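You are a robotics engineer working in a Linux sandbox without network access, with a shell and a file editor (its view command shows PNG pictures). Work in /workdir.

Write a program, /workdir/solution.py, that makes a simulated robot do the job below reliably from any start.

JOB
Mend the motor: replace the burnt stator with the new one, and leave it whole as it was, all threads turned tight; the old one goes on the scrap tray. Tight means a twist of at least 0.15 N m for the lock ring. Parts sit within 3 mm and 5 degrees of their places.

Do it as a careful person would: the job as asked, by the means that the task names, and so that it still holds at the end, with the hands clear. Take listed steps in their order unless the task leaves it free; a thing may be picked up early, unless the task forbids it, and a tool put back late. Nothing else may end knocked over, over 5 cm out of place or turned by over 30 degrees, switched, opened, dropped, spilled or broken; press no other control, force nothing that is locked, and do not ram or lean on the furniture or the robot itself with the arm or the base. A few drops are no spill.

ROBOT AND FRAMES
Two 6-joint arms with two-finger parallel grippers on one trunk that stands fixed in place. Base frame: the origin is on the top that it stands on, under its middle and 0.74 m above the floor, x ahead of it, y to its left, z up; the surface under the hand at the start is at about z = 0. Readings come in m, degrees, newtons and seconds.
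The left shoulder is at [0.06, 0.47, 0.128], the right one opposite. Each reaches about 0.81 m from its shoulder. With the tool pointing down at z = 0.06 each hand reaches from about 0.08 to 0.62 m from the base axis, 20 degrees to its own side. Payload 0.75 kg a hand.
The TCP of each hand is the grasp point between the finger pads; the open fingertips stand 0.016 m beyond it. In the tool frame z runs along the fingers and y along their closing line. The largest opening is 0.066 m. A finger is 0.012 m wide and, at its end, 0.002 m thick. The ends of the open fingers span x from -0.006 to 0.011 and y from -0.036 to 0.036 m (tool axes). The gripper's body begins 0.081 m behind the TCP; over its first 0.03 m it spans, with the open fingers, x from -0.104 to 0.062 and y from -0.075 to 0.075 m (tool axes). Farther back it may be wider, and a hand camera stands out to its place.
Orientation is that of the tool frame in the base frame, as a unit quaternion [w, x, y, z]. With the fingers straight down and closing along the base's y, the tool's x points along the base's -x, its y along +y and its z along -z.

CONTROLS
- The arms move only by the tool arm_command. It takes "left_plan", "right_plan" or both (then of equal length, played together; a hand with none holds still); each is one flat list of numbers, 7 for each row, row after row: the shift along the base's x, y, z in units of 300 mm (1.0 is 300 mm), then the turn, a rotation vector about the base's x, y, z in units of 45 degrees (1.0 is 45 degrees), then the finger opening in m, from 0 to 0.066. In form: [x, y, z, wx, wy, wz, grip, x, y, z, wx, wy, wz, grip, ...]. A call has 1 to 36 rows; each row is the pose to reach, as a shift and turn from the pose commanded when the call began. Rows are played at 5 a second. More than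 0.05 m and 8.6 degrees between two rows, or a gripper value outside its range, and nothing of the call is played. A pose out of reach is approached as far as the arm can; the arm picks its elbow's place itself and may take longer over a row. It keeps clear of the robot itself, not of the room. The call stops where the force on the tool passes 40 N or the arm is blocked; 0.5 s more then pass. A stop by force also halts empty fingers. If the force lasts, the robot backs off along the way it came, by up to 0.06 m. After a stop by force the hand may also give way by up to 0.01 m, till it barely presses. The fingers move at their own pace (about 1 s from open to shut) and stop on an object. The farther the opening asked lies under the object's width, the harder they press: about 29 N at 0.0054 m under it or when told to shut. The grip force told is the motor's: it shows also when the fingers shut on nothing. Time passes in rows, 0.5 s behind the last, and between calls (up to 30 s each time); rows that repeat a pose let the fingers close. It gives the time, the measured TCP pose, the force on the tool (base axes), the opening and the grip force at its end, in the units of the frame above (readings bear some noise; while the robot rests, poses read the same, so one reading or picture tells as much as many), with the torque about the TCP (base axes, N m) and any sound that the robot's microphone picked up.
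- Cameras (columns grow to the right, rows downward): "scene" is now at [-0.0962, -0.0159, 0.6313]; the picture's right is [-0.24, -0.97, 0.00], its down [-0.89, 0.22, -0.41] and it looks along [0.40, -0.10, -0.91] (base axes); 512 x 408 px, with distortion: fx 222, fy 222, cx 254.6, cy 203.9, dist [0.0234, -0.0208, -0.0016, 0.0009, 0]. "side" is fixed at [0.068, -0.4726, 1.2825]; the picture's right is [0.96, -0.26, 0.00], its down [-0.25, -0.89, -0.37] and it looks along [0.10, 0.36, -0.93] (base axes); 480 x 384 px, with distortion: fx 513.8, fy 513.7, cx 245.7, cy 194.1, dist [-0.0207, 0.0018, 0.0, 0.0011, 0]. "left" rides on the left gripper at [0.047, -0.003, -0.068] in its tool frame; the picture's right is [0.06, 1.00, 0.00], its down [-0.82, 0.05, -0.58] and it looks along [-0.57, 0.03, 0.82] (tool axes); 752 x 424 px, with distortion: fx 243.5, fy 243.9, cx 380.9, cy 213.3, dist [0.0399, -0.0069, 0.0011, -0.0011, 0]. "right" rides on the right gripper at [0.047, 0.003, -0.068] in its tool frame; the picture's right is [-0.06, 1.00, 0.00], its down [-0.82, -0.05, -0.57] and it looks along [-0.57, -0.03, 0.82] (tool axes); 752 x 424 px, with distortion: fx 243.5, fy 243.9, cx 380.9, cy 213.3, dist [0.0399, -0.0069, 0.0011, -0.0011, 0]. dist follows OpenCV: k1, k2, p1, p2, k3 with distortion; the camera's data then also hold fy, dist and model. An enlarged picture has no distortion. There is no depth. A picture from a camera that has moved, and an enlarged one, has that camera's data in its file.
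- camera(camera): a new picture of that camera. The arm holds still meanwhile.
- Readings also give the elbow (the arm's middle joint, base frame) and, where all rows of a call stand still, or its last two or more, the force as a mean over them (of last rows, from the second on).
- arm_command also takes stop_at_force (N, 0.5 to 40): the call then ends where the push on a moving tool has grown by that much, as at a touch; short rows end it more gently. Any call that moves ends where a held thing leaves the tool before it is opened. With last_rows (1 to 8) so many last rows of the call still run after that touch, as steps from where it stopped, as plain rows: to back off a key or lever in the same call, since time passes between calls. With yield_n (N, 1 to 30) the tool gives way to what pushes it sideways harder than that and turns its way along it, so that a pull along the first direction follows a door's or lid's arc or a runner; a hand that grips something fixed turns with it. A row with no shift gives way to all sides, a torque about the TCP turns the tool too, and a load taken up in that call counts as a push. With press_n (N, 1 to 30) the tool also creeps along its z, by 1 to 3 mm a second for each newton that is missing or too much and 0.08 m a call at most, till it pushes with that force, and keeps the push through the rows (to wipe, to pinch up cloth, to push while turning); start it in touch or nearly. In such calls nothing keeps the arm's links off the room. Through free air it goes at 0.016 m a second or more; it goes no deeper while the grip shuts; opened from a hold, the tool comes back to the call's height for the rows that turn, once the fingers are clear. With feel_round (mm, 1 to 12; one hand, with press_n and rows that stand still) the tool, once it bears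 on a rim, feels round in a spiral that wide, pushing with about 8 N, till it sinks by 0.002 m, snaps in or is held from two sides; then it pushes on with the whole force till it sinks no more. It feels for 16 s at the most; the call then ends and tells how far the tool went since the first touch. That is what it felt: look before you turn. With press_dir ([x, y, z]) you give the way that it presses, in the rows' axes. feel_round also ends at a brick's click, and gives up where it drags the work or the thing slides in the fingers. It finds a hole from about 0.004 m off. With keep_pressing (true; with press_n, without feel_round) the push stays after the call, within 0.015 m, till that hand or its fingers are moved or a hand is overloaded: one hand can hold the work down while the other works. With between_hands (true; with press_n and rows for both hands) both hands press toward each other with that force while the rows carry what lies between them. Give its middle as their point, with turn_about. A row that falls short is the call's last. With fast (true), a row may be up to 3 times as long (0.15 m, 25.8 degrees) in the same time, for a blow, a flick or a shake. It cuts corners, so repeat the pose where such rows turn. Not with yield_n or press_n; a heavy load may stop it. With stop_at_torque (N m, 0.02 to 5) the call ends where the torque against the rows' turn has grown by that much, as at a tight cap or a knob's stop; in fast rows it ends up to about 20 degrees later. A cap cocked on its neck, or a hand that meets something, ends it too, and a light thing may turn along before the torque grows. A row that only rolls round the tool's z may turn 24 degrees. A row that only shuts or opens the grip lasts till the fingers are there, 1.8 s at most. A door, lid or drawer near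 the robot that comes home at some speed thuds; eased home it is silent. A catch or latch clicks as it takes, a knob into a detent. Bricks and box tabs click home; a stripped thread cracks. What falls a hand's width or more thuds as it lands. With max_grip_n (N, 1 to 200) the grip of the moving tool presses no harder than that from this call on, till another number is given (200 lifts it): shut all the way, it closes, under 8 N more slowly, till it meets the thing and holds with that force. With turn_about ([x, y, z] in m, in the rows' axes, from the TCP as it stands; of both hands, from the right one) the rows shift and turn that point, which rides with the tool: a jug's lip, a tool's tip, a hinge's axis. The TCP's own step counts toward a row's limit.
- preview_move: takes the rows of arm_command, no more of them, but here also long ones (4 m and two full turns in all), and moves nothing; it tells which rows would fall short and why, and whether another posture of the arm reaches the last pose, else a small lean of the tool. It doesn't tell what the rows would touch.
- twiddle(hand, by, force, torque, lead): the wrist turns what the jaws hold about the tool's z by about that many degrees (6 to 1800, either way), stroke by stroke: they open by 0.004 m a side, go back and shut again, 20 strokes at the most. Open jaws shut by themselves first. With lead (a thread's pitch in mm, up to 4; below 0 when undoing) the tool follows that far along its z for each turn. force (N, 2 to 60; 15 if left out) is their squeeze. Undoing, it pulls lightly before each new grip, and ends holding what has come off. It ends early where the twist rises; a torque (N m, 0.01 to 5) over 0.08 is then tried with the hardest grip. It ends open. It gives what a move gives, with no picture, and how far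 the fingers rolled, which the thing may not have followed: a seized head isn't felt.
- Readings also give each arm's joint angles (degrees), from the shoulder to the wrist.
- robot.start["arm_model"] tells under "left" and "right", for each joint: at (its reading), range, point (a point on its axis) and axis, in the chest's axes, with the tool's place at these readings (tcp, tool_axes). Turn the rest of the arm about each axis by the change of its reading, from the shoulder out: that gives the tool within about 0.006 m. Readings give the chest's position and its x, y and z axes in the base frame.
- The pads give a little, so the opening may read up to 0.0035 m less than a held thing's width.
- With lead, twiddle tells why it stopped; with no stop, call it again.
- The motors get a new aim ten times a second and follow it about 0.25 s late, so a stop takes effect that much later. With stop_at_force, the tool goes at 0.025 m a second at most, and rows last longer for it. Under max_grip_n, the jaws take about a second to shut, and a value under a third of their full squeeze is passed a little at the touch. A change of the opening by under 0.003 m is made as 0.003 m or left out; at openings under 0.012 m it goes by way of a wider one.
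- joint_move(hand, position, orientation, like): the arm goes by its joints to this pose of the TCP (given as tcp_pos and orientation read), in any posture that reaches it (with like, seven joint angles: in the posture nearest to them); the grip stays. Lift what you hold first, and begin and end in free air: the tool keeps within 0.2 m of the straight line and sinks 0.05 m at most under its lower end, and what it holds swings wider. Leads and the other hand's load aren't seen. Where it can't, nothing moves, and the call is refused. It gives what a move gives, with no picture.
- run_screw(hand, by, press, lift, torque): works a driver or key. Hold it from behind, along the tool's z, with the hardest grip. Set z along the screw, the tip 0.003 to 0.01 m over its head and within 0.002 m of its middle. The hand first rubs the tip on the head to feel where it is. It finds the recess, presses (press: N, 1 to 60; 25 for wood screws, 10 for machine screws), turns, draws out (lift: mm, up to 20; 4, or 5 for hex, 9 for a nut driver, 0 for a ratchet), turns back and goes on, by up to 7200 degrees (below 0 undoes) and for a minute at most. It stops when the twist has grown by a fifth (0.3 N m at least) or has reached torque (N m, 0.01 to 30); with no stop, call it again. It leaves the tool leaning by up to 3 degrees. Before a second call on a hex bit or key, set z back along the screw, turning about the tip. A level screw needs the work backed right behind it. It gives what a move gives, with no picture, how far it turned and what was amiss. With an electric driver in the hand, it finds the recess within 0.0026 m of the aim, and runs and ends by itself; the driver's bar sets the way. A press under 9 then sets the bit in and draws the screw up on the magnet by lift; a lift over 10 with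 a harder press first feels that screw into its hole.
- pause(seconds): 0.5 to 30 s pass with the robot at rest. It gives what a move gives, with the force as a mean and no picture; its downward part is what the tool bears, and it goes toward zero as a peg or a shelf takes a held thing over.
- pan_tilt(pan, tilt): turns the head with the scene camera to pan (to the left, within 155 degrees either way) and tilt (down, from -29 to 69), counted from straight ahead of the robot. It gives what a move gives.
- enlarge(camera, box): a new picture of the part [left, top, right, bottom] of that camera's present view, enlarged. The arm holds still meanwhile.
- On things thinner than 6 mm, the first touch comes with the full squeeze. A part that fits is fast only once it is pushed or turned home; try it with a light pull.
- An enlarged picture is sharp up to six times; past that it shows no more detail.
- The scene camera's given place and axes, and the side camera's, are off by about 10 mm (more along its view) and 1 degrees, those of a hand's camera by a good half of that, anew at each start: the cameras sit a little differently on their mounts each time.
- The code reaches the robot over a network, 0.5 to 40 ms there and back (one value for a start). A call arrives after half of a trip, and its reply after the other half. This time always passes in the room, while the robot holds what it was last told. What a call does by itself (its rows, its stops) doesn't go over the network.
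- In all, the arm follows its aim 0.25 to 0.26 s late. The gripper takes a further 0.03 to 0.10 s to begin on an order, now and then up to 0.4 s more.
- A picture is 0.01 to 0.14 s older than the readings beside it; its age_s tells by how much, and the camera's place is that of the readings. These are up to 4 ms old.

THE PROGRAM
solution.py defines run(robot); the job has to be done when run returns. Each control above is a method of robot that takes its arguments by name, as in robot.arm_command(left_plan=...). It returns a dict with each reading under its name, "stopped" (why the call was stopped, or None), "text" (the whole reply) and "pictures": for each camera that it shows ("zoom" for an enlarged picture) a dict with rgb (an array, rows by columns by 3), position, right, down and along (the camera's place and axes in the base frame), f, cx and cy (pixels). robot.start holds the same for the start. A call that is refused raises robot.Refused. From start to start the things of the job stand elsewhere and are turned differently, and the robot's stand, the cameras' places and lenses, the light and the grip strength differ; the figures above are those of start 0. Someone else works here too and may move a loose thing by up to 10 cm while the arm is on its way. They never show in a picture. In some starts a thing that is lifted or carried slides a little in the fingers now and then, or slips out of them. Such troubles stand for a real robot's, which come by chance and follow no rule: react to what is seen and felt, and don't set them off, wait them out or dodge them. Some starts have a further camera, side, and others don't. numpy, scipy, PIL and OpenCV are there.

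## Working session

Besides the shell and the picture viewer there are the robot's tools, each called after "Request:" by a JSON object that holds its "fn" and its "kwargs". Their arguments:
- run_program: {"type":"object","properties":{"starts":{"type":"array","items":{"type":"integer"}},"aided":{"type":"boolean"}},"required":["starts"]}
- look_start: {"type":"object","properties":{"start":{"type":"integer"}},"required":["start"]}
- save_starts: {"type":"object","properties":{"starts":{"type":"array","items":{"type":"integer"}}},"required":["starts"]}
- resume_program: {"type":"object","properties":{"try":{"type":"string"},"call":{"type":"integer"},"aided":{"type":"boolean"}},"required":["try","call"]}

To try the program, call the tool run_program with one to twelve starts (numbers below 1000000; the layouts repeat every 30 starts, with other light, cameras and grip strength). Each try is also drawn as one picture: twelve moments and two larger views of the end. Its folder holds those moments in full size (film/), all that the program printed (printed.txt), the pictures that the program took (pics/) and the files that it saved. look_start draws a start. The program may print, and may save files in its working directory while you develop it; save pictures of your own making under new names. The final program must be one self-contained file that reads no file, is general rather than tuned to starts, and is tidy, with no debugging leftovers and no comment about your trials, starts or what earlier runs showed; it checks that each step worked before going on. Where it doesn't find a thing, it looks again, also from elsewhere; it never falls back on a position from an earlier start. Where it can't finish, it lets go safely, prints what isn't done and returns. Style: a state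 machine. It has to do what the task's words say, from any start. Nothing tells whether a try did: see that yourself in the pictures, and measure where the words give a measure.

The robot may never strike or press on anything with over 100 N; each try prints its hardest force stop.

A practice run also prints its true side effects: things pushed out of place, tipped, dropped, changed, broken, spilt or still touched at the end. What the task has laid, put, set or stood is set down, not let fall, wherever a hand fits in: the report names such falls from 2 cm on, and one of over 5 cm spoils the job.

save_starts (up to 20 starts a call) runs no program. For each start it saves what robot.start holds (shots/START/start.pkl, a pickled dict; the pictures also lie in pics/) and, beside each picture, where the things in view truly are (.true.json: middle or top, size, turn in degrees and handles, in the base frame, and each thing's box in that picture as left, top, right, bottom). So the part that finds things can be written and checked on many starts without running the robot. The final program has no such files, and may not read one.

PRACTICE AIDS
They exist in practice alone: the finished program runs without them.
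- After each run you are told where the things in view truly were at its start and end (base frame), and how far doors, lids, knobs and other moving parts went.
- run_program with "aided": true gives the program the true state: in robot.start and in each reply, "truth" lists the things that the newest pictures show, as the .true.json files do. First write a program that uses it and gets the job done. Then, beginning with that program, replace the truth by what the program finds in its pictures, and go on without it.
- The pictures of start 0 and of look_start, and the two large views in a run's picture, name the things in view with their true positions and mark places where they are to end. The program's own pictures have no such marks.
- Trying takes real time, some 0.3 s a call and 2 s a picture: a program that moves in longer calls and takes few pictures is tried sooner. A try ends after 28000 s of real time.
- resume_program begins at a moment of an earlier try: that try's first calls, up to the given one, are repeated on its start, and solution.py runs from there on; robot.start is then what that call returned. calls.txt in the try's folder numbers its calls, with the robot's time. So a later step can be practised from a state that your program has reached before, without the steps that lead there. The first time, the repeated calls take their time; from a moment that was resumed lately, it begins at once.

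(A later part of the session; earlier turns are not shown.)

```bash
cd /workdir && cat devhelp.py; cat e.py; cat dv.py; cat t_scene.py
```

```text
import pickle
np.set_printoptions(precision=4, suppress=True, linewidth=160)
LOG=[]
def rec(a,tag,views,**kw):
    LOG.append(dict(tag=tag,hand=a.name,views=[dict(rgb=v.rgb.astype(np.uint8),focal=v.focal,centre=v.centre,dist=v.dist,pose=v.pose) for v in views],tic=a.tool_in_camera,opening=a.opening,cam=a.camera(),joints=a.joints,**kw))
    pickle.dump(LOG,open('rec.pkl','wb'))
def extra(r): return [l for l in r['text'].split('\n') if not l.startswith(('time','left_','right_','chest','head','left joints','right joints')) and l.strip()]
def show(a,tag=''):
    T=a.pose(); lag=difference(a.pose(a.aim),T); s=''
    if a.held is not None:
        P=T@a.hold; s=f' part={(P[:3,3]*1000).round(1)} lean {lean(P):.1f}'
    print(f"{tag} t={a.reply['time']} tip={(a.tip()*1000).round(1)} yaw={yaw_of(T):.1f} lean={np.degrees(rotvec(turn(EZ,-yaw_of(T))@T@inv(DOWN)))[:2].round(1)}{s} lag={(lag[:3]*1000).round(1)},{np.degrees(lag[5]):.1f} F={a.force} T={a.torque} w={a.opening} gf={a.reply[a.name+'_grip_force']} {a.reply['stopped'] or ''}", *extra(a.reply))
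def calib(a):
    vs=[a.look(),a.look([240,90,540,259])]; f=find_fingers(vs,a.tool_in_camera,a.opening); print('fingers',f.share()); a.tool_in_camera=f.pose; rec(a,'fingers',vs)
def arms(robot):
    for n in ('left','right'):
        if n not in robot.start['pictures']: robot.start['pictures'][n]=robot.camera(camera=n)['pictures'][n]
    return Arm(robot,'left'),Arm(robot,'right')
def zbox(r,z0,z1): return [(x,y,z) for x in(-r,r) for y in(-r,r) for z in(z0,z1)]
def fix(a,stand,others=(),coarse=False,zoom=None,tag='fix',with_=None):
    S=stand.pose; v=a.look(); vs=[v]; g=inv(a.camera())@S; m=stand.model
    if a.held is not None: a.held.pose=a.pose()@a.hold
    cov=hidden_by(list(others)+([a.held] if a.held is not None else []),a.camera(),a.cover())
    if coarse:
        c=[]
        for roll in (-4,0,4):
            for k in (.92,1,1.08):
                g1=turn(unit(g[:3,3]),roll)@g; g1[:3,3]*=k
                c.append(best_shift(v,m,g1,.17,cov))
        f=max([refine(vs,m,x,[.03]*3+[5]*3,[40,25,15,8,5],cov,prior=g) for x,_ in sorted(c,key=lambda t:-t[1])[:3]],key=Fit.share)
    else: f=refine(vs,m,g,[.005]*3+[1.5]*3,[30,20,12,8,5],cov)
    if zoom is not None:
        vs.append(a.look(box_round(v,apply(f.pose,zoom)))); f=refine(vs,m,f.pose,[.005]*3+[1.5]*3,[8,5,4],cov,prior=f.pose if coarse else g)
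    true=S@inv(f.pose)@a.tool_in_camera; d=difference(true,a.pose())
    a.anchor(true); print(tag,'share %.2f doubt %.2f'%(f.share(),f.doubt((0,0,.09))*1000),'corr',(d[:3]*1000).round(1),np.degrees(d[3:]).round(2)); kw={}
    if a.held is not None:
        h=refine(vs,a.held.model,a.tool_in_camera@a.hold,[.002]*3+[2,2,2],[20,12,8,5,4],a.cover()); new=inv(a.tool_in_camera)@h.pose; d=difference(new,a.hold); a.hold=new
        print('   held share %.2f doubt %.2f'%(h.share(),h.doubt()*1000),(d[:3]*1000).round(1),np.degrees(d[3:]).round(1),'in tool',(new[:3,3]*1000).round(1)); kw['H']=h.pose
    rec(a,tag,vs,T=f.pose,**kw); return vs
def locate(a,part,others=(),vs=None,tag='locate'):
    cam=a.camera(); cov=hidden_by(others,cam,a.cover()); yaw=heading(part.pose[:3,0])
    if vs is None:
        v=a.look(); f=align([v],cam,part,part.pose[:3,3],yaw,[.01,.01,.005,1,1,5],cov) if not part.period else refine([v],part.model,best_shift(v,part.model,inv(cam)@part.pose,.1,cov)[0],[.01,.01,.005,1,1,5],[20,12,8,5],cov,prior=inv(cam)@part.pose)
        vs=[v,a.look(box_round(v,apply(f.pose,part.box())))]; g=f.pose
    else: g=inv(cam)@part.pose
    f=refine(vs,part.model,g,[.01,.01,.005,1,1,5],[12,8,5,4],cov,prior=inv(cam)@part.pose)
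    P=cam@f.pose; t=pattern_turn(vs[0],part,f.pose,cov) if part.pattern else None
    print(tag,part.name,'share %.2f doubt %.2f'%(f.share(),f.doubt()*1000),'at',(P[:3,3]*1000).round(1),'moved',((P[:3,3]-part.pose[:3,3])*1000).round(1),'lean %.1f yaw %.1f'%(lean(P),heading(P[:3,0])),'turn',t)
    part.pose=P@turn(EZ,t or 0); rec(a,tag,vs,H=f.pose)
def save(**kw):
    out={}
    for k,v in kw.items():
        out[k]={a:b for a,b in v.__dict__.items() if a not in('robot','chain','reply','held')}
    pickle.dump(out,open('state.pkl','wb'))
def load(path,**kw):
    d=pickle.load(open(path,'rb'))
    for k,v in kw.items():
        if k in d: v.__dict__.update(d[k])
def insert(a,stand,seat,others=(),force=12,capture=.004,verbose=True):
    part=a.held; S=stand.pose; entry=part.entry
    def at(z): return raised(seat,z-part.seat)@inv(a.hold)
    def err(): return ((a.pose()@a.hold)[:3,3]-S[:3,3]-entry*EZ)
    zb=zbox(.025,.05,.12) if part.name!='wire guard' else None
    a.move(at(entry+.012),.01); fix(a,stand,others,zoom=zb); a.settle(at(entry+.008),a.hold[:3,3],.001,height=.003,tries=3); fix(a,stand,others,zoom=zb); s=''
    for k in range(30):
        e=err(); off=np.hypot(*e[:2]); s+=f' {(e*1000).round(1)}{a.force[2]:.0f}'
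        if e[2]<-capture: break
        a.steer(at(entry),a.hold[:3,3],.002 if a.force[2]<6 and off<.0008+.3*max(e[2],0) else 0)
    print(s); T=a.pose()
    if e[2]>=-capture: return False
    for k in range(1,30):
        a.play(a.solve([raised(T,-.002*k)]),onward=k>1); print(f'  {(err()*1000).round(1)} F{a.force}',*extra(a.reply))
        if a.force[2]>force: break
    return True
def pick(a,part,yaw,tilt,others=(),hover=.05,point=TIP):
    def grasp(): 
        T=hand_pose(part.pose[:3,3]+part.grip[0]*EZ,yaw() if callable(yaw) else yaw,tilt); return T@shift(*(TIP-point))
    a.move(raised(grasp(),hover)); locate(a,part,others); a.set_grip(part.grip[1]+.014); a.move(raised(grasp(),.025)); locate(a,part,others); a.move(grasp(),.01); print(a.settle(grasp()),a.miss(grasp())[:3]*1000)
    a.set_grip(0); a.held,a.hold=part,inv(a.pose())@part.pose; show(a,'grip')
def drop(a,opening):
    a.relax(); show(a,'relaxed'); a.held.pose=a.pose()@a.hold; a.set_grip(opening); a.held=None; show(a,'open')


def run(robot):
    l,a=arms(robot); stand=Stand(); part=NewStator(); ring=Ring(); load('/workdir/runs/023_start19/state.pkl',left=l,right=a,stand=stand,spare=part,ring=ring); a.read(robot.start); a.held=ring
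    S=stand.pose; c=S[:3,3]; P=np.array([.002,0,.016])
    drop(a,.04)
    def axial(z,yaw): return shift(*(c+z*EZ))@turn(EZ,yaw)@DOWN@shift(*-P)
    b=a.bearing(a.pose()); ring.pose=raised(S,.0802)
    def look():
        vs=fix(a,stand,[part,ring],zoom=zbox(.025,.05,.09)); locate(a,ring,vs=vs)
    total=0
    for stroke in range(6):
        z=ring.pose[2,3]+.0025
        a.move(axial(z+.012,yaw_of(a.pose())),.01); look(); a.move(axial(z+.012,b+150)); look(); z=ring.pose[2,3]+.0025; T=axial(z,b+150); a.move(T,.005); print(a.settle(T,P))
        a.set_grip(0); a.held,a.hold=ring,inv(a.pose())@ring.pose; show(a,'grip'); T=a.pose(); M=shift(*c)
        a.follow([raised(T,-.0015)])
        for k in range(10):
            poses=[M@turn(EZ,-d)@inv(M)@raised(T,-.0015-d/360*.001) for d in 30*k+np.arange(7.5,31,7.5)]
            a.follow(poses,True); total+=30; show(a,f'{total}')
            if abs(a.torque[2])>.25: break
        if abs(a.torque[2])>.25: break
        drop(a,.04)
    save(left=l,right=a,stand=stand,spare=part,ring=ring)
import json, pickle, glob, sys, os
import numpy as np, cv2
np.set_printoptions(precision=4, suppress=True, linewidth=170)
for f in sorted(glob.glob('/workdir/src/*.py')):
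    exec(compile(open(f).read(),f,'exec'))
from montage import montage
def loadpic(path):
    d=json.load(open(path[:-4]+'.json')); d['rgb']=cv2.imread(path)[...,::-1].copy(); return d
def loadview(path): return View(loadpic(path))
def quatT(p,q): return frame(Rotation.from_quat([q[1],q[2],q[3],q[0]]).as_matrix(),p)
def bgr(v): return np.ascontiguousarray(v.rgb[...,::-1]).astype(np.uint8)
def crop(v,box,k=4,grid=10):
    x0,y0,x1,y1=box; im=cv2.resize(bgr(v)[y0:y1,x0:x1],None,fx=k,fy=k,interpolation=cv2.INTER_CUBIC)
    for x in range(-(-x0//grid)*grid,x1,grid): cv2.putText(im,str(x),(int((x-x0+.5)*k),10),0,0.3,(0,0,255)); cv2.line(im,(int((x-x0+.5)*k),0),(int((x-x0+.5)*k),5),(0,0,255))
    for y in range(-(-y0//grid)*grid,y1,grid): cv2.putText(im,str(y),(6,int((y-y0+.5)*k)),0,0.3,(0,0,255)); cv2.line(im,(0,int((y-y0+.5)*k)),(5,int((y-y0+.5)*k)),(0,0,255))
    return im
def overlay(view, edges, T, im=None, k=1, col=(255,0,255), covered=None):
    if im is None: im=cv2.resize(bgr(view),None,fx=k,fy=k,interpolation=cv2.INTER_CUBIC)
    edges=in_sight(view,edges,T,covered)
    if len(edges):
        for p in view.project(apply(T,edges.points)):
            cv2.circle(im,tuple(int(round(((x+.5)*k-.5)*8)) for x in p),10,col,-1,cv2.LINE_AA,3)
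    return im
from scipy.optimize import least_squares
def bundle(obs, make, p0, free, rounds=(5,3,3), verbose=True):
    """obs: list of dict(views,T,cov); make(p)->model(eye)."""
    p=dict(p0)
    for reach in rounds:
        data=[]
        for o in obs:
            eye=inv(o['T'])[:3,3]; mk=o.get('make',make)
            e=mk(p)(eye); e.idx=np.arange(len(e))
            for v in o['views']:
                part=in_sight(v,e,o['T'],o.get('cov'))
                if len(part)==0: continue
                at,n,cl=find_edges(v,part,o['T'],max(2.5,reach*.001*v.focal[0]))
                data.append((o,eye,v,part.idx,at,n,cl,len(e),part.name))
        def res(pp,Ts):
            out=[]
            for o,eye,v,idx,at,n,cl,N,_ in data:
                e=o.get('make',make)(pp)(eye)
                if len(e)!=N: out.append(None); continue
                out.append(((v.project(apply(Ts[id(o)],e.points[idx]))-at)*n).sum(1))
            return out
        Ts={id(o):o['T'] for o in obs}
        r0=res(p,Ts); off=np.cumsum([0]+[len(r) for r in r0]); J=np.zeros((off[-1],len(free)+6*len(obs)))
        for k,name in enumerate(free):
            pp=dict(p); pp[name]+=1e-7
            for i,r in enumerate(res(pp,Ts)):
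                if r is not None: J[off[i]:off[i+1],k]=(r-r0[i])/1e-7
        oi={id(o):i for i,o in enumerate(obs)}
        for k in range(6):
            for i,r in enumerate(res(p,{a:nudge(T,1e-6*np.eye(6)[k]) for a,T in Ts.items()})):
                J[off[i]:off[i+1],len(free)+6*oi[id(data[i][0])]+k]=(r-r0[i])/1e-6
        r=np.concatenate(r0); cl=np.concatenate([d[6] for d in data]); x=np.zeros(J.shape[1])
        reg=np.r_[np.full(len(free),1/.003**2),np.concatenate([1/np.array(o.get('sig',[.02]*3+[.1]*3))**2 for o in obs])]
        for s in (3,2,1.2,.8,.8):
            w=cl/(1+((r+J@x)/s)**2)**2
            H=J.T@(J*w[:,None])+np.diag(reg); x=-np.linalg.solve(H,J.T@(w*r))
        for k,name in enumerate(free): p[name]+=x[k]
        for i,o in enumerate(obs): o['T']=nudge(o['T'],x[len(free)+6*i:][:6])
    sd=np.sqrt(np.diag(np.linalg.inv(H))); rr=r+J@x; names=np.concatenate([d[8] for d in data])
    if verbose:
        print({n:f'{p[n]*1000:.2f}+-{sd[k]*1000:.2f}' for k,n in enumerate(free)})
        print({str(n):(round(float(((np.abs(rr)<1.5)&(cl>.3))[names==n].mean()),2),round(float(np.median(np.abs(rr[names==n]))),2)) for n in np.unique(names)})
    return p
def loadlog(run):
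    L=pickle.load(open(run+'/log.pkl','rb')); fs=[f for f in sorted(glob.glob(run+'/pics/*.png')) if '/000_' not in f]
    assert len(fs)==len(L),(len(fs),len(L))
    for l,f in zip(L,fs): l['view']=loadview(f); l['file']=f
    return L
def loadrec(run):
    L=pickle.load(open(run+'/rec.pkl','rb'))
    for l in L:
        vs=[]
        for d in l['views']:
            v=View.__new__(View); v.__dict__=dict(d); v.rgb=d['rgb'].astype(np.float32); v.height,v.width=v.rgb.shape[:2]; v.maps={}; vs.append(v)
        l['views']=vs
    return L
from dv import *
import time
def truth(i): return {t['name']:t for t in json.load(open(f'shots/{i}/pics/000_scene.true.json'))['things'] if 'centre' in t}
for i in range(20):
    v=View(pickle.load(open(f'shots/{i}/start.pkl','rb'))['pictures']['scene']); T=truth(i); out=f'{i:2d}'
    for th,n in ((Stand(),'thrust stand'),(ScrapTray(),'scrap tray'),(NewStator(),'new stator')):
        t0=time.time(); c=sweep(v,v.pose,th,np.array([.3,0,0]),(.3,.55)); tr=np.array(T[n]['centre'])
        out+=f' | {n[:5]} '+' '.join(f'{np.linalg.norm((p-tr)[:2])*1000:.0f}' for p in c)
        if th.period:
            for p in c[:2]:
                f=align([v],v.pose,th,p,0,[.02,.02,.01,1,1,10]); W=v.pose@f.pose
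                out+=f' [{f.share():.2f} {((W[:3,3]-tr*[1,1,0])*1000).round(0)} {wrap(heading(W[:3,0])-T[n]["yaw"],90):.1f}]'
        out+=f' {time.time()-t0:.1f}s'
    print(out)
```

```bash
cd /workdir && cat runs/024_start19/printed.txt | cut -c1-260 | tail -70; ls runs; ls runs/024_start19; cat shots/19/pics/000_scene.true.json | head -80
```

```text
240 t=497.3 tip=[227.7 -66.7  80.9] yaw=-21.5 lean=[-2.5  0.4] part=[228.2 -66.7  79.7] lean 2.4 lag=[-1.1 -1.2 -1.6],-0.2 F=[1.7 3.4 1.7] T=[0.15 0.03 0.08] w=0.022 gf=32.4 
270 t=498.8 tip=[227.3 -66.7  80.8] yaw=-51.0 lean=[-2.2 -0.4] part=[227.7 -67.   79.6] lean 2.2 lag=[-0.9 -1.  -1.7],-0.7 F=[ 2.7  5.1 -0.1] T=[ 0.07 -0.17  0.12] w=0.022 gf=33.1 
300 t=500.4 tip=[227.3 -66.6  80.8] yaw=-81.0 lean=[-1.7 -0.9] part=[227.6 -67.1  79.7] lean 1.9 lag=[-1.  -0.7 -1.9],-0.8 F=[3.  8.  1.5] T=[-0.03 -0.08  0.1 ] w=0.022 gf=33.3 
relaxed t=501.5 tip=[227.2 -66.7  80.9] yaw=-80.8 lean=[-3.5 -2.2] part=[227.5 -67.2  79.7] lean 4.1 lag=[-0.4 -0.4 -0.1],-0.2 F=[-4.4 -5.7 -1.5] T=[ 0.18 -0.31 -0.04] w=0.0224 gf=32.9 
open t=502.6 tip=[228. -67.  81.] yaw=-81.1 lean=[-3.7 -2. ] lag=[-1.3 -0.1 -0.2],0.1 F=[-2.6 -4.1 -0.4] T=[-0.03 -0.04 -0.05] w=0.0403 gf=0.0 
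fix share 0.93 doubt 0.11 corr [-0.8  0.1  0. ] [0.33 0.03 0.07]
locate lock ring share 0.84 doubt 0.32 at [226.6 -67.6  78.6] moved [-0.8 -0.3 -1.1] lean 2.8 yaw -12.0 turn None
fix share 0.80 doubt 0.10 corr [ 1.  -0.4 -0.2] [-0.24  0.02 -0.09]
locate lock ring share 0.88 doubt 0.27 at [226.8 -67.1  79.5] moved [0.1 0.4 0.9] lean 1.8 yaw -12.0 turn None
True
grip t=518.7 tip=[226.  -67.6  80.4] yaw=-142.1 lean=[-0.3 -0.4] part=[226.8 -67.1  79.5] lean 1.8 lag=[1.3 0.7 1.6],0.1 F=[-1.3 -3.4 -0.4] T=[ 0.01 -0.12 -0.06] w=0.022 gf=32.8 
330 t=521.1 tip=[226.1 -66.9  80.2] yaw=-172.0 lean=[-0.2  0.1] part=[227.  -66.9  79.3] lean 1.3 lag=[-0.1 -0.1 -1.4],-0.1 F=[-0.6 -5.6  2.9] T=[-0.02  0.15  0.05] w=0.022 gf=33.0 
360 t=522.6 tip=[226.5 -66.1  80. ] yaw=-202.1 lean=[-0.3  0.9] part=[227.2 -66.6  79.1] lean 0.5 lag=[-0.1 -0.5 -1.2],0.0 F=[-2.2 -5.6 -1.6] T=[0.13 0.1  0.09] w=0.022 gf=33.5 
390 t=524.3 tip=[226.8 -65.3  80. ] yaw=-232.1 lean=[-0.6  1.6] part=[227.2 -66.1  79.1] lean 0.5 lag=[ 0.1 -1.1 -1.2],0.0 F=[-1.8 -6.7 -0.7] T=[0.19 0.1  0.07] w=0.022 gf=32.7 
420 t=525.8 tip=[227.6 -65.3  79.9] yaw=-262.0 lean=[-0.8  2. ] part=[227.6 -66.2  79. ] lean 1.0 lag=[-0.4 -1.3 -1.2],-0.0 F=[-3.  -4.6 -2.1] T=[0.19 0.11 0.06] w=0.022 gf=33.1 
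450 t=527.3 tip=[228.2 -65.5  79.8] yaw=68.2 lean=[-1.5  2.4] part=[227.8 -66.3  79. ] lean 1.7 lag=[-0.7 -1.3 -1.2],-0.2 F=[-1.7 -6.4 -1.2] T=[0.26 0.11 0.09] w=0.022 gf=32.3 
480 t=528.9 tip=[228.8 -66.1  79.6] yaw=37.9 lean=[-2.1  2.1] part=[228.  -66.6  78.7] lean 2.1 lag=[-1.1 -1.2 -1.1],0.1 F=[-1.4 -3.7  0.1] T=[0.21 0.11 0.07] w=0.022 gf=32.4 
510 t=530.4 tip=[229.1 -67.   79.2] yaw=8.4 lean=[-2.7  1.9] part=[228.2 -67.   78.4] lean 2.7 lag=[-1.5 -0.8 -0.8],-0.5 F=[1.5 6.5 2. ] T=[ 0.03 -0.01  0.09] w=0.0224 gf=32.7 
540 t=532.0 tip=[228.8 -67.7  79.3] yaw=-21.8 lean=[-3.2  1.3] part=[228.  -67.4  78.5] lean 3.1 lag=[-1.6 -0.4 -1. ],-0.2 F=[2.7 5.3 1.6] T=[ 0.15 -0.04  0.14] w=0.0224 gf=32.9 
570 t=533.5 tip=[228.5 -68.4  79. ] yaw=-51.9 lean=[-2.7  0.4] part=[228.  -67.7  78.2] lean 2.8 lag=[-1.6  0.2 -0.9],-0.1 F=[2.6 5.6 2.5] T=[-0.11 -0.13  0.11] w=0.0224 gf=32.7 
600 t=535.0 tip=[227.8 -68.4  79.1] yaw=-82.2 lean=[-2.1  0. ] part=[227.8 -67.5  78.2] lean 2.4 lag=[-1.3  0.3 -1. ],0.2 F=[1.3 3.2 0.6] T=[ 0.05 -0.05  0.08] w=0.0224 gf=33.7 
relaxed t=536.1 tip=[227.7 -68.5  79.2] yaw=-82.1 lean=[-3.6  0.2] part=[227.6 -67.6  78.3] lean 3.7 lag=[-0.3  0.  -0.1],-0.1 F=[-4.  -6.3  0.3] T=[ 0.08 -0.45 -0.03] w=0.0224 gf=32.7 
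open t=537.3 tip=[227.5 -68.   79.3] yaw=-82.3 lean=[-3.8  0.4] lag=[-0.2 -0.4 -0.2],0.1 F=[-1.6 -5.   0.6] T=[-0.07 -0.02  0.05] w=0.0403 gf=0.0 
fix share 0.93 doubt 0.11 corr [-0.6  0.5  0.3] [ 0.28 -0.02  0.09]
locate lock ring share 0.86 doubt 0.29 at [226.7 -67.4  78. ] moved [-0.9  0.2 -0.3] lean 2.2 yaw 48.0 turn None
fix share 0.80 doubt 0.10 corr [ 0.7 -0.3 -0.1] [-0.23  0.   -0.1 ]
locate lock ring share 0.86 doubt 0.27 at [226.7 -67.1  78.5] moved [0.  0.3 0.5] lean 0.9 yaw 47.9 turn None
False
grip t=558.1 tip=[227.2 -66.9  81.2] yaw=-142.2 lean=[-0.3 -0.5] part=[226.7 -67.1  78.5] lean 0.9 lag=[0.2 0.2 0. ],0.2 F=[-1.7 -4.4 -0.4] T=[-0.04 -0.15 -0.06] w=0.022 gf=33.3 
630 t=560.5 tip=[227.  -66.5  81.2] yaw=-172.0 lean=[-0.4 -0.3] part=[226.5 -66.5  78.5] lean 0.8 lag=[ 0.3 -0.5 -1.6],-0.2 F=[-0.8 -2.7  4.8] T=[0.   0.15 0.06] w=0.022 gf=33.7 
660 t=562.1 tip=[227.1 -66.2  81. ] yaw=-201.9 lean=[-0.3  0.5] part=[226.7 -65.9  78.3] lean 0.8 lag=[ 0.3 -1.  -1.4],-0.3 F=[-1.5 -5.7  3.5] T=[0.21 0.04 0.12] w=0.022 gf=33.7 
690 t=563.6 tip=[227.4 -66.   81.1] yaw=-231.6 lean=[-0.6  0.4] part=[227.2 -65.5  78.3] lean 1.0 lag=[-0.1 -1.4 -1.6],-0.6 F=[-1.6 -5.8  2. ] T=[0.09 0.08 0.07] w=0.022 gf=33.6 
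720 t=565.1 tip=[227.4 -66.   80.7] yaw=-262.0 lean=[-0.8  0.7] part=[227.5 -65.5  78. ] lean 1.3 lag=[-0.2 -1.5 -1.3],-0.2 F=[-0.6 -4.6  1.1] T=[0.14 0.15 0.05] w=0.022 gf=33.0 
750 t=566.7 tip=[227.8 -66.1  80.6] yaw=68.3 lean=[-1.4  1.1] part=[228.1 -65.7  77.9] lean 2.0 lag=[-0.8 -1.6 -1.3],-0.4 F=[ 0.  -4.1  1. ] T=[0.22 0.08 0.08] w=0.022 gf=33.0 
780 t=568.3 tip=[228.2 -66.5  80.6] yaw=38.4 lean=[-1.9  1. ] part=[228.7 -66.4  77.9] lean 2.4 lag=[-1.4 -1.2 -1.3],-0.6 F=[-1.7 -7.1  0.5] T=[0.25 0.01 0.11] w=0.022 gf=32.7 
810 t=569.8 tip=[228.1 -66.7  80.3] yaw=8.5 lean=[-2.4  0.6] part=[228.6 -66.8  77.6] lean 2.7 lag=[-1.5 -1.  -1.2],-0.7 F=[-1.  -4.8  0.3] T=[ 0.28 -0.09  0.1 ] w=0.022 gf=32.8 
840 t=571.4 tip=[227.8 -66.8  80.1] yaw=-21.8 lean=[-2.7  0.3] part=[228.2 -67.2  77.4] lean 3.0 lag=[-1.5 -0.6 -1. ],-0.4 F=[-1.1 -1.   5.4] T=[ 0.01 -0.14  0.15] w=0.022 gf=32.9 
870 t=572.9 tip=[227.7 -66.9  80. ] yaw=-52.0 lean=[-2.2 -0.4] part=[227.9 -67.5  77.3] lean 2.6 lag=[-1.3 -0.2 -1. ],-0.2 F=[2.8 6.9 3.3] T=[-0.17  0.01  0.12] w=0.022 gf=32.2 
900 t=574.4 tip=[227.6 -66.9  79.8] yaw=-81.8 lean=[-1.8 -0.9] part=[227.5 -67.5  77.1] lean 2.4 lag=[-1.  0. -1.],-0.4 F=[2.3 2.3 3. ] T=[-0.17  0.06  0.11] w=0.022 gf=33.5 
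relaxed t=575.5 tip=[227.6 -67.   79.6] yaw=-81.7 lean=[-2.9 -1.1] part=[227.4 -67.6  76.9] lean 3.4 lag=[-0.3 -0.   0.2],-0.2 F=[-4.5 -8.9 -0.3] T=[-0.01 -0.36 -0.03] w=0.0224 gf=32.9 
open t=576.7 tip=[226.5 -65.9  79.8] yaw=-81.5 lean=[-3.3 -1. ] lag=[ 0.6 -1.2  0. ],-0.3 F=[-3.5 -7.3 -1.2] T=[ 0.03 -0.08 -0.02] w=0.0403 gf=0.0 
fix share 0.93 doubt 0.11 corr [-1.   0.3 -0.1] [0.19 0.08 0.04]
locate lock ring share 0.85 doubt 0.30 at [226.7 -67.3  77.3] moved [-0.7  0.3  0.4] lean 2.2 yaw 108.5 turn None
fix share 0.80 doubt 0.10 corr [ 1.1 -0.3  0. ] [-0.24 -0.11  0.02]
locate lock ring share 0.90 doubt 0.27 at [226.7 -67.1  77.7] moved [0.  0.2 0.4] lean 1.3 yaw 108.5 turn None
True
grip t=591.8 tip=[227.  -66.9  80.1] yaw=-141.8 lean=[-0.2 -0.2] part=[226.7 -67.1  77.7] lean 1.3 lag=[ 0.4  0.3 -0.3],-0.2 F=[ 2.1  7.9 -0.5] T=[-0.07  0.04 -0.04] w=0.022 gf=32.2 
930 t=594.3 tip=[227.  -66.6  80.3] yaw=-172.1 lean=[-0.2  0.1] part=[226.6 -66.6  77.9] lean 1.1 lag=[ 0.2 -0.4 -1.8],0.3 F=[-0.5 -3.4  0. ] T=[0.05 0.09 0.09] w=0.022 gf=32.6 
960 t=595.9 tip=[227.2 -66.2  80.2] yaw=-201.6 lean=[-0.2  0.6] part=[227.  -66.   77.7] lean 0.9 lag=[ 0.1 -0.9 -1.7],-0.2 F=[-1.  -4.7 -0.4] T=[0.12 0.1  0.1 ] w=0.022 gf=32.6 
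990 t=597.4 tip=[227.4 -66.   79.9] yaw=-231.6 lean=[-0.5  1.2] part=[227.3 -65.7  77.4] lean 1.2 lag=[-0.  -1.3 -1.4],-0.2 F=[-0.7 -3.9 -0.7] T=[0.12 0.13 0.07] w=0.022 gf=32.7 
1020 t=599.0 tip=[227.7 -65.9  79.9] yaw=-261.6 lean=[-0.9  1.6] part=[227.7 -65.6  77.5] lean 1.8 lag=[-0.3 -1.6 -1.5],-0.2 F=[ 0.2 -3.  -0.6] T=[ 0.04 -0.05  0.07] w=0.022 gf=33.2 
1050 t=600.5 tip=[227.9 -66.1  79.8] yaw=68.4 lean=[-1.5  1.5] part=[228.1 -65.9  77.4] lean 2.2 lag=[-0.8 -1.6 -1.5],-0.1 F=[-1.2 -4.9 -0.6] T=[0.21 0.09 0.12] w=0.022 gf=32.6 
1080 t=602.0 tip=[228.4 -66.3  79.6] yaw=38.3 lean=[-1.9  1.5] part=[228.6 -66.2  77.2] lean 2.6 lag=[-1.5 -1.5 -1.4],-0.1 F=[-0.5 -4.5  0.5] T=[ 0.23 -0.07  0.11] w=0.022 gf=33.5 
1110 t=603.5 tip=[228.6 -66.7  79.9] yaw=8.8 lean=[-2.3  0.9] part=[228.9 -66.8  77.4] lean 2.9 lag=[-1.9 -1.  -1.8],-0.6 F=[2.1 5.2 0.2] T=[0.1  0.01 0.24] w=0.022 gf=33.3 
1140 t=605.1 tip=[225.  -65.7  79.7] yaw=-21.6 lean=[-2.3  1. ] part=[225.2 -65.9  77.3] lean 3.0 lag=[ 1.4 -1.7 -1.7],-0.2 F=[ 3.  10.   0.1] T=[ 0.02 -0.01  0.19] w=0.0224 gf=32.8 
1170 t=606.6 tip=[223.1 -61.   79.4] yaw=-51.0 lean=[-1.7  1.3] part=[223.1 -61.2  76.9] lean 2.4 lag=[ 3.2 -6.  -1.4],-0.8 F=[ 5.2 15.6 -0.3] T=[-0.01  0.15  0.24] w=0.0217 gf=32.5 
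Traceback (most recent call last):
  File "solution.py", line 1003, in run
    a.follow(poses,True); total+=30; show(a,f'{total}')
    ~~~~~~~~^^^^^^^^^^^^
  File "solution.py", line 613, in follow
    if self.play(rows, onward, **options):
       ~~~~~~~~~^^^^^^^^^^^^^^^^^^^^^^^^^
  File "solution.py", line 605, in play
    raise Trouble(f"the {self.name} arm was stopped: {stop}")
<run_path>.Trouble: the right arm was stopped: stopped in row 5 (right hand): the held thing left the tool; the commanded pose is now the measured one
002_start0
003_start2
004_start2
005_start19
006_start1
006_start4
006_start7
007_start19
008_start19
009_start19
010_start19
011_start19
012_start19
013_start19
014_start19
015_start19
016_start19
017_start19
018_start19
019_start19
020_start19
021_start19
022_start19
022_start2
023_start19
024_start19
calls.txt
film
film.png
pics
printed.txt
rec.pkl
solution.py
{"time_s": 0.0, "things": [{"name": "thrust stand", "centre": [0.227, -0.067, 0.043], "size": [0.172, 0.172, 0.086], "yaw": -73.0, "tilt": 0, "foot_top_z": [0.0, 0.086], "box": [226, 174, 307, 246]}, {"name": "new stator", "centre": [0.285, 0.229, 0.012], "size": [0.031, 0.031, 0.015], "yaw": -95.0, "tilt": 0, "foot_top_z": [0.004, 0.019], "box": [154, 194, 166, 206]}, {"name": "lock ring", "centre": [0.227, -0.067, 0.08], "size": [0.024, 0.024, 0.009], "yaw": -73.0, "tilt": 0, "foot_top_z": [0.076, 0.085]}, {"name": "propeller rotor", "centre": [0.227, -0.067, 0.087], "size": [0.178, 0.038, 0.053], "yaw": -73.0, "tilt": 0, "foot_top_z": [0.06, 0.113], "box": [233, 178, 298, 205]}, {"name": "wire guard", "centre": [0.227, -0.067, 0.085], "size": [0.207, 0.207, 0.146], "yaw": -73.0, "tilt": 0, "foot_top_z": [0.012, 0.158], "box": [224, 155, 309, 239]}, {"name": "burnt stator", "centre":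 [0.227, -0.067, 0.069], "size": [0.031, 0.031, 0.015], "yaw": -73.0, "tilt": 0, "foot_top_z": [0.061, 0.076]}, {"name": "scrap tray", "top": [0.293, -0.324, 0.004], "size": [0.11, 0.11], "yaw": -94.0}, {"name": "motor leaflet", "centre": [0.503, -0.083, 0.133], "size": [0.42, 0.193, 0.265], "yaw": -96.0, "tilt": 0, "foot_top_z": [0.0, 0.265], "box": [182, 40, 342, 159]}, {"name": "spares tray", "centre": [0.285, 0.229, 0.007], "size": [0.11, 0.11, 0.013], "yaw": -95.0, "tilt": 0, "foot_top_z": [0.0, 0.013], "box": [137, 183, 183, 220]}, {"name": "scrap tray", "centre": [0.293, -0.324, 0.014], "size": [0.12, 0.12, 0.028], "yaw": -94.0, "tilt": 0, "foot_top_z": [0.0, 0.028], "box": [324, 157, 377, 198]}]}
```

View /workdir/start0/pics/000_scene.png

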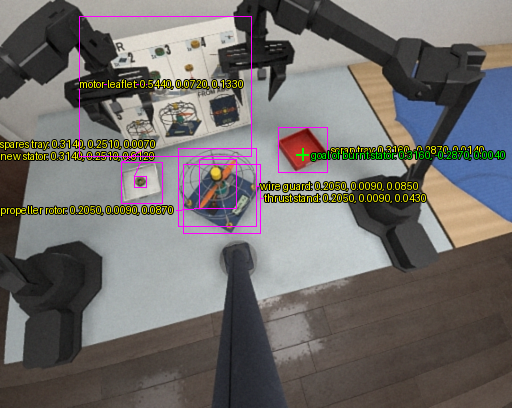

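```bash
cd /workdir && tail -32 runs/024_start19/calls.txt | cut -c1-200; ls runs/023_start19; grep -n -i "twiddle" runs/*/calls.txt | cut -c1-250 | head -20
```

```text
611 562.1 s arm_command
612 563.6 s arm_command
613 565.1 s arm_command
614 566.7 s arm_command
615 568.3 s arm_command
616 569.8 s arm_command
617 571.4 s arm_command
618 572.9 s arm_command
619 574.4 s arm_command
620 575.5 s arm_command
621 576.7 s arm_command
622 577.8 s arm_command
623 577.8 s camera
624 577.9 s enlarge
625 582.9 s arm_command
626 587.9 s arm_command
627 587.9 s camera
628 587.9 s enlarge
629 589.4 s arm_command
630 590.5 s arm_command
631 591.8 s arm_command
632 592.8 s arm_command
633 594.3 s arm_command
634 595.9 s arm_command
635 597.4 s arm_command
636 599.0 s arm_command
637 600.5 s arm_command
638 602.0 s arm_command
639 603.5 s arm_command
640 605.1 s arm_command
641 606.6 s arm_command
642 608.6 s arm_command
calls.txt
film
film.png
pics
printed.txt
rec.pkl
solution.py
state.pkl
runs/013_start19/calls.txt:146:146 124.8 s twiddle
```

```bash
cd /workdir && cut -c1-330 runs/013_start19/printed.txt | tail -20; echo ------; cut -c1-230 runs/014_start19/printed.txt | head -50; echo -----; cut -c1-230 runs/015_start19/printed.txt | head -40
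```

```text
left_joint angles: [40.8, -20.8, 0.0, 106.3, 0.3, 94.1, 40.7]
left_elbow: [0.0222, 0.503, 0.4299]
right_tcp_pos: [0.2339, -0.0726, 0.0872]
right_orientation: [-0.016, 0.887, -0.461, 0.011]
right_ft_force: [1.2, 1.4, 2.1]
right_mean force: [1.28, 1.78, 2.93]
right_torque: [-0.07, 0.0, 0.0]
right_grip_width: 0.0
right_grip_force: 25.9
right_joint angles: [67.0, 17.8, 0.0, 93.5, -1.5, 67.1, -57.4]
right_elbow: [0.118, -0.3329, 0.3961]
chest position: [0.0001, 0.0001, 0.1282]
chest axes: [[1.0, 0.0, 0.0], [0.0, 1.0, 0.0], [0.0, 0.0, 1.0]]
head pan, tilt: [-6.7, 62.3]
fingers rolled: -27.0
strokes: 1
stopped: the grip shut on nothing
tw t=124.8 tip=[238.6 -83.   70.8] yaw=-231.6 lean=[-0.2  0.5] F=[1.2 1.4 2.1] T=[-0.07  0.    0.  ] w=0.0 gf=25.9 the grip shut on nothing fingers rolled: -27.0 strokes: 1 stopped: the grip shut on nothing
[ 67.0247  17.7934  93.4895  -1.52    67.0844 -57.4254]
fix share 0.49 doubt 2.24 corr [-1.1 -1.2 -0.2] [-0.98 -0.8  -0.66]
------
cmd [ 1.50  0.00  0.00  0.00  0.00  0.00] got [ 1.45  0.00 -0.00  0.06 -0.30 -0.28]
   pause [ 0.01  0.03 -0.05  0.00  0.02  0.00] [ 0.00 -0.00 -0.01  0.00 -0.01  0.00]
   zero  [ 0.00  0.01 -0.01  0.00 -0.01  0.00] [ 0.01 -0.00  0.00  0.00  0.00  0.00] [ 0.01  0.03 -0.04 -0.00  0.01 -0.03]
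cmd [ 0.00  1.50  0.00  0.00  0.00  0.00] got [ 0.02  0.86 -0.02  0.01 -0.07  0.00]
   pause [ 0.00  0.00  0.03  0.00 -0.07  0.00] [ 0.03  0.02  0.02 -0.01  0.01  0.01]
   zero  [-0.00  0.02 -0.02 -0.00  0.03 -0.00] [ 0.00  0.01  0.01 -0.00 -0.00 -0.00] [ 0.01  0.03  0.02 -0.01  0.02 -0.02]
cmd [ 0.00  0.00  1.50  0.00  0.00  0.00] got [ 0.01  0.22  1.12 -0.02  0.08 -0.00]
   pause [ 0.02 -0.00  0.04  0.03  0.26  0.00] [-0.00  0.04 -0.02  0.00  0.01 -0.00]
   zero  [ 0.00  0.01  0.01 -0.00 -0.00 -0.00] [ 0.00  0.00  0.00  0.00  0.00  0.00] [ 0.01  0.02  0.01 -0.02  0.00  0.00]
cmd [ 0.00  0.00  0.00  0.60  0.00  0.00] got [-0.04  0.04  0.05  0.59 -0.19  0.02]
   pause [ 0.00 -0.01  0.05  0.10  0.07 -0.03] [-0.00  0.01  0.02 -0.00  0.00 -0.00]
   zero  [-0.01  0.01  0.01  0.01 -0.00  0.03] [ 0.00  0.00  0.00  0.00  0.00  0.00] [-0.01  0.00  0.01 -0.01  0.00 -0.00]
cmd [ 0.00  0.00  0.00  0.00  0.60  0.00] got [ 0.00  0.00  0.10 -0.00  0.19 -0.03]
   pause [ 0.00 -0.00  0.09  0.02 -0.00  0.00] [ 0.01  0.01  0.03 -0.02  0.02  0.00]
   zero  [ 0.00 -0.02  0.07  0.00 -0.02  0.00] [ 0.00  0.01  0.01 -0.00 -0.00 -0.00] [-0.00  0.01  0.02 -0.00  0.00 -0.00]
cmd [ 0.00  0.00  0.00  0.00  0.60  0.00] got [-0.00  0.03  0.02  0.01  0.41  0.00]
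   pause [-0.00  0.01  0.04 -0.00 -0.01 -0.00] [ 0.01  0.01  0.01  0.00  0.00  0.00]
   zero  [-0.00  0.01  0.01 -0.01  0.02  0.00] [ 0.00  0.01  0.01 -0.00 -0.00 -0.00] [-0.00  0.00  0.01 -0.00  0.01 -0.00]
cmd [ 0.00  0.00  0.00  0.60  0.00  0.00] got [ 0.01  0.00 -0.00  0.21 -0.01  0.00]
   pause [ 0.01 -0.02  0.06  0.06 -0.01  0.00] [ 0.00  0.01 -0.05  0.11  0.23  0.02]
   zero  [ 0.00  0.01 -0.01  0.00 -0.01  0.00] [-0.00  0.02 -0.03  0.00  0.06  0.00] [ 0.00  0.01 -0.01  0.00 -0.01  0.00]
cmd [-1.50  0.00  0.00  0.00  0.00  0.00] got [-1.31 -0.04  0.10  0.18  0.31 -0.31]
   pause [-0.01 -0.01 -0.00  0.03 -0.28  0.01] [-0.01  0.01  0.00 -0.00 -0.01 -0.00]
   zero  [ 0.00  0.00  0.00  0.00  0.00  0.00] [-0.03  0.00 -0.00  0.02 -0.00 -0.01] [ 0.00  0.00  0.00  0.00  0.00  0.00]
cmd [ 0.00 -1.50  0.00  0.00  0.00  0.00] got [ 0.01 -0.59  0.01 -0.09 -0.20  0.00]
   pause [ 0.00 -0.02  0.01  0.00  0.02  0.00] [-0.01 -0.05  0.03 -0.00  0.00 -0.00]
   zero  [-0.01 -0.01 -0.01 -0.00 -0.00 -0.00] [-0.01 -0.01  0.01  0.00 -0.01 -0.00] [ 0.00 -0.01  0.01 -0.01  0.01  0.08]
cmd [ 0.00  0.00 -1.50  0.00  0.00  0.00] got [-0.01 -0.02 -0.95  0.10  0.20  0.00]
   pause [-0.01 -0.03 -0.08 -0.01  0.06 -0.08] [ 0.00 -0.05 -0.02  0.00  0.02  0.00]
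   zero  [-0.01  0.01 -0.07  0.00  0.00 -0.00] [-0.00 -0.01 -0.01  0.00  0.00  0.00] [-0.00  0.00 -0.03 -0.01 -0.03 -0.00]
cmd [ 0.00  0.00  0.00 -0.60  0.00  0.00] got [ 0.02  0.01 -0.05 -0.21  0.04 -0.00]
   pause [-0.02 -0.03  0.01 -0.19 -0.07  0.02] [-0.01 -0.05  0.01 -0.00 -0.01 -0.00]
   zero  [ 0.00 -0.00 -0.01  0.00 -0.01  0.00] [-0.00 -0.02 -0.00  0.01 -0.02 -0.00] [ 0.01 -0.03 -0.02  0.00  0.01  0.00]
cmd [ 0.00  0.00  0.00  0.00 -0.60  0.00] got [ 0.01  0.01 -0.01 -0.09 -0.51 -0.00]
   pause [-0.01  0.01 -0.07  0.00  0.00 -0.00] [-0.00 -0.02 -0.02  0.00  0.01  0.00]
   zero  [ 0.01 -0.04 -0.01  0.00 -0.03  0.00] [-0.00 -0.00 -0.01 -0.02  0.01 -0.00] [-0.00 -0.01 -0.01  0.00  0.00  0.00]
cmd [ 0.00  0.00  0.00  0.00 -0.60  0.00] got [-0.01 -0.00 -0.10 -0.01 -0.62 -0.02]
   pause [-0.00 -0.01 -0.02 -0.00 -0.01 -0.00] [ 0.00 -0.02 -0.01 -0.01 -0.01  0.00]
   zero  [-0.00 -0.01 -0.01  0.00  0.00  0.00] [ 0.00  0.01 -0.03  0.00 -0.04  0.00] [-0.01 -0.02  0.01  0.00  0.02  0.02]
cmd [ 0.00  0.00  0.00 -0.60  0.00  0.00] got [-0.01 -0.02 -0.03 -0.30  0.09 -0.22]
   pause [ 0.00 -0.01  0.00 -0.08  0.01 -0.00] [-0.01 -0.01 -0.02 -0.03 -0.01 -0.00]
   zero  [ 0.00 -0.00 -0.01  0.00 -0.01  0.00] [ 0.00  0.02 -0.05 -0.00  0.03  0.00] [ 0.00 -0.03  0.01 -0.04 -0.02 -0.00]
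-----
fingers 1.0
fix share 0.97 doubt 0.77 corr [ 2.8 -8.1  0.2] [-1.09  1.7   3.61]
fix share 0.93 doubt 0.73 corr [ 0.2  1.4 -0.7] [ 0.12 -0.35  0.06]
True
True [-0.6139 -0.1981  1.2614]
grip t=100.7 tip=[228.  -66.9  78.4] yaw=-28.0 lean=[0.3 0.1] F=[1.4 2.5 0.7] T=[-0.11  0.05  0.02] w=0.022 gf=32.7 
turn t=101.7 tip=[228.  -66.9  78.4] yaw=-18.4 lean=[0.4 0.1] F=[-2.  -4.3 -0.4] T=[-0.01 -0.03 -0.14] w=0.022 gf=32.6 
turn t=103.0 tip=[228.2 -66.8  78.6] yaw=-7.6 lean=[0.1 0.1] F=[-1.  -6.1  0. ] T=[ 0.23 -0.18 -0.07] w=0.022 gf=33.0 
turn t=104.8 tip=[227.8 -65.8  78.6] yaw=21.9 lean=[0.5 0.4] F=[-1.1 -2.4 -0.1] T=[-0.09 -0.18 -0.09] w=0.022 gf=32.7 
turn t=107.1 tip=[227.1 -64.9  78.9] yaw=62.2 lean=[0.9 0. ] F=[ 2.8  7.2 -0.8] T=[-0.02  0.   -0.14] w=0.022 gf=33.5 
fix share 0.97 doubt 0.47 corr [ 0.1 -1.5  0.1] [-0.26  0.24 -0.01]
turn t=109.5 tip=[225.8 -66.4  79.1] yaw=-252.5 lean=[ 1.  -0.1] F=[3.1 8.7 0.1] T=[ 0.17 -0.15 -0.11] w=0.022 gf=33.1 
turn t=111.9 tip=[225.2 -67.3  79.4] yaw=-207.5 lean=[ 0.5 -0.7] F=[ 2.3  5.1 -0.4] T=[ 0.13 -0.09 -0.1 ] w=0.022 gf=32.5 
fix share 0.90 doubt 0.52 corr [ 1.2  0.7 -0. ] [-0.26 -0.23 -0.05]
turn t=114.4 tip=[226.5 -67.8  79.2] yaw=-162.5 lean=[-0.2 -0.9] F=[2.7 7.7 2.1] T=[-0.27 -0.1  -0.04] w=0.022 gf=32.8 
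turn t=115.9 tip=[226.8 -68.3  79.2] yaw=-137.7 lean=[-0.4 -0.9] F=[-1.   0.4 -0.8] T=[ 0.   -0.12 -0.05] w=0.022 gf=32.8 
open t=117.0 tip=[227.3 -66.3  78.7] yaw=-137.6 lean=[-0.7 -0.3] F=[1.8 5.4 0.3] T=[-0.09 -0.02 -0.08] w=0.0403 gf=0.0 
fix share 0.95 doubt 0.65 corr [-1.3  1.1 -0.1] [0.37 0.04 0.04]
False
True [-0.1042 -0.5398  1.0138]
grip t=133.3 tip=[227.2 -66.4  78.5] yaw=-27.7 lean=[ 0.4 -0.2] F=[-0.9  0.   1.8] T=[-0.08  0.05  0.1 ] w=0.0224 gf=32.4 
turn t=134.3 tip=[227.2 -66.6  78.2] yaw=-18.5 lean=[0.3 0.1] F=[-1.  -2.   0.1] T=[ 0.13 -0.19 -0.07] w=0.0224 gf=33.5 
turn t=135.5 tip=[227.1 -66.3  78.4] yaw=-7.7 lean=[0.2 0.1] F=[ 0.5  0.4 -3.4] T=[ 0.04 -0.1  -0.09] w=0.0224 gf=32.8 
turn t=137.2 tip=[227.2 -65.8  78.6] yaw=22.2 lean=[0.1 0.2] F=[ 1.1  1.8 -4.6] T=[ 0.39 -0.21 -0.09] w=0.0224 gf=32.9 
turn t=139.4 tip=[226.  -66.4  78.5] yaw=62.3 lean=[0.3 0.2] F=[ 4.6 10.8 -2. ] T=[ 0.27 -0.13 -0.08] w=0.022 gf=33.2 
fix share 0.96 doubt 0.48 corr [-0.3 -1.2  0.3] [-0.28 -0.03 -0.13]
turn t=142.0 tip=[226.2 -68.1  79.3] yaw=-252.3 lean=[0.6 0.2] F=[ 3.2  8.8 -1. ] T=[ 0.16 -0.3  -0.11] w=0.022 gf=32.5 
turn t=144.4 tip=[226.6 -67.8  79.7] yaw=-207.9 lean=[ 0.7 -0.4] F=[2.3 8.1 0.5] T=[ 0.   -0.14 -0.1 ] w=0.022 gf=32.6 
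fix share 0.90 doubt 0.51 corr [ 1.6 -0.6 -0.5] [ 0.19 -0.    0.07]
turn t=146.9 tip=[228.  -67.8  79.1] yaw=-162.6 lean=[-0.2 -1.1] F=[3.5 9.4 0.7] T=[-0.12 -0.18 -0.07] w=0.022 gf=33.0 
turn t=148.4 tip=[228.1 -67.5  79.1] yaw=-137.9 lean=[-0.5 -0.7] F=[ 4.4  8.7 -0.2] T=[-0.11 -0.02 -0.16] w=0.022 gf=33.2 
open t=149.7 tip=[228.  -67.7  79.1] yaw=-137.8 lean=[-0.5 -0.7] F=[ 2.1  8.  -0.8] T=[ 0.1   0.03 -0.08] w=0.0403 gf=0.0 
fix share 0.94 doubt 0.63 corr [-1.5  1.5  0.2] [ 0.24 -0.12  0.02]
True
True [-0.7509  0.2507  0.6564]
grip t=166.0 tip=[227.2 -67.   80.6] yaw=-28.2 lean=[0.  0.1] F=[-2.5 -4.6  0.9] T=[ 0.09 -0.07 -0.01] w=0.0224 gf=32.4 
turn t=167.2 tip=[227.3 -66.8  80.6] yaw=-18.2 lean=[0.2 0. ] F=[ 0.1 -1.6  0.8] T=[-0.15 -0.02 -0.09] w=0.0224 gf=33.0 
turn t=168.3 tip=[227.5 -66.6  80.7] yaw=-7.7 lean=[0.2 0.2] F=[-1.4 -3.8 -0.2] T=[ 0.18 -0.21 -0.1 ] w=0.0224 gf=33.2 
turn t=170.1 tip=[227.2 -66.1  80.7] yaw=22.1 lean=[0.5 0.5] F=[-1.1 -3.   0.5] T=[ 0.12 -0.21 -0.07] w=0.0224 gf=33.5 
turn t=172.3 tip=[226.6 -65.5  81. ] yaw=62.2 lean=[0.8 0.2] F=[ 0.8  4.4 -1.9] T=[ 0.03 -0.11 -0.1 ] w=0.0224 gf=32.7 
```

```bash
cd /workdir && ls runs/024_start19/pics | tail -8; sed -n '/^def run/,$p' runs/013_start19/solution.py | cut -c1-250
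```

```text
680_right.json
680_right.png
681_zoom.json
681_zoom.png
685_right.json
685_right.png
686_zoom.json
686_zoom.png
def run(robot):
    c=np.array([.227,-.067,0]); S=shift(*c)@turn(EZ,-73)
    l,a=arms(robot)
    yaw=62
    a.move(hand_pose(c+.12*EZ,yaw)); calib(a)
    m=stand_model(0,0); fix(a,S,m,True)
    def axial(z,yaw): return shift(*(c+z*EZ))@turn(EZ,yaw)@DOWN@shift(0,0,-.016)
    P=np.array([0,0,.016])
    T=axial(.095,yaw); a.move(T); fix(a,S,m); print(a.settle(T,P)); 
    T=axial(.0775,yaw); a.move(T,.01); fix(a,S,m); print(a.settle(T,P,within=.0004))
    a.set_grip(.034); show(a,'pre'); snap(a,'pre',zbox(.02,.05,.09),S)
    for k in range(8):
        r=a.read(robot.twiddle(hand='right',by=-180,force=30,torque=.6,lead=-1.0)); print(r['text']); show(a,'tw')
        print(np.degrees(a.joints))
        fix(a,S,m,zoom=zbox(.02,.05,.09))
        if r['right_grip_force']>5: break
```

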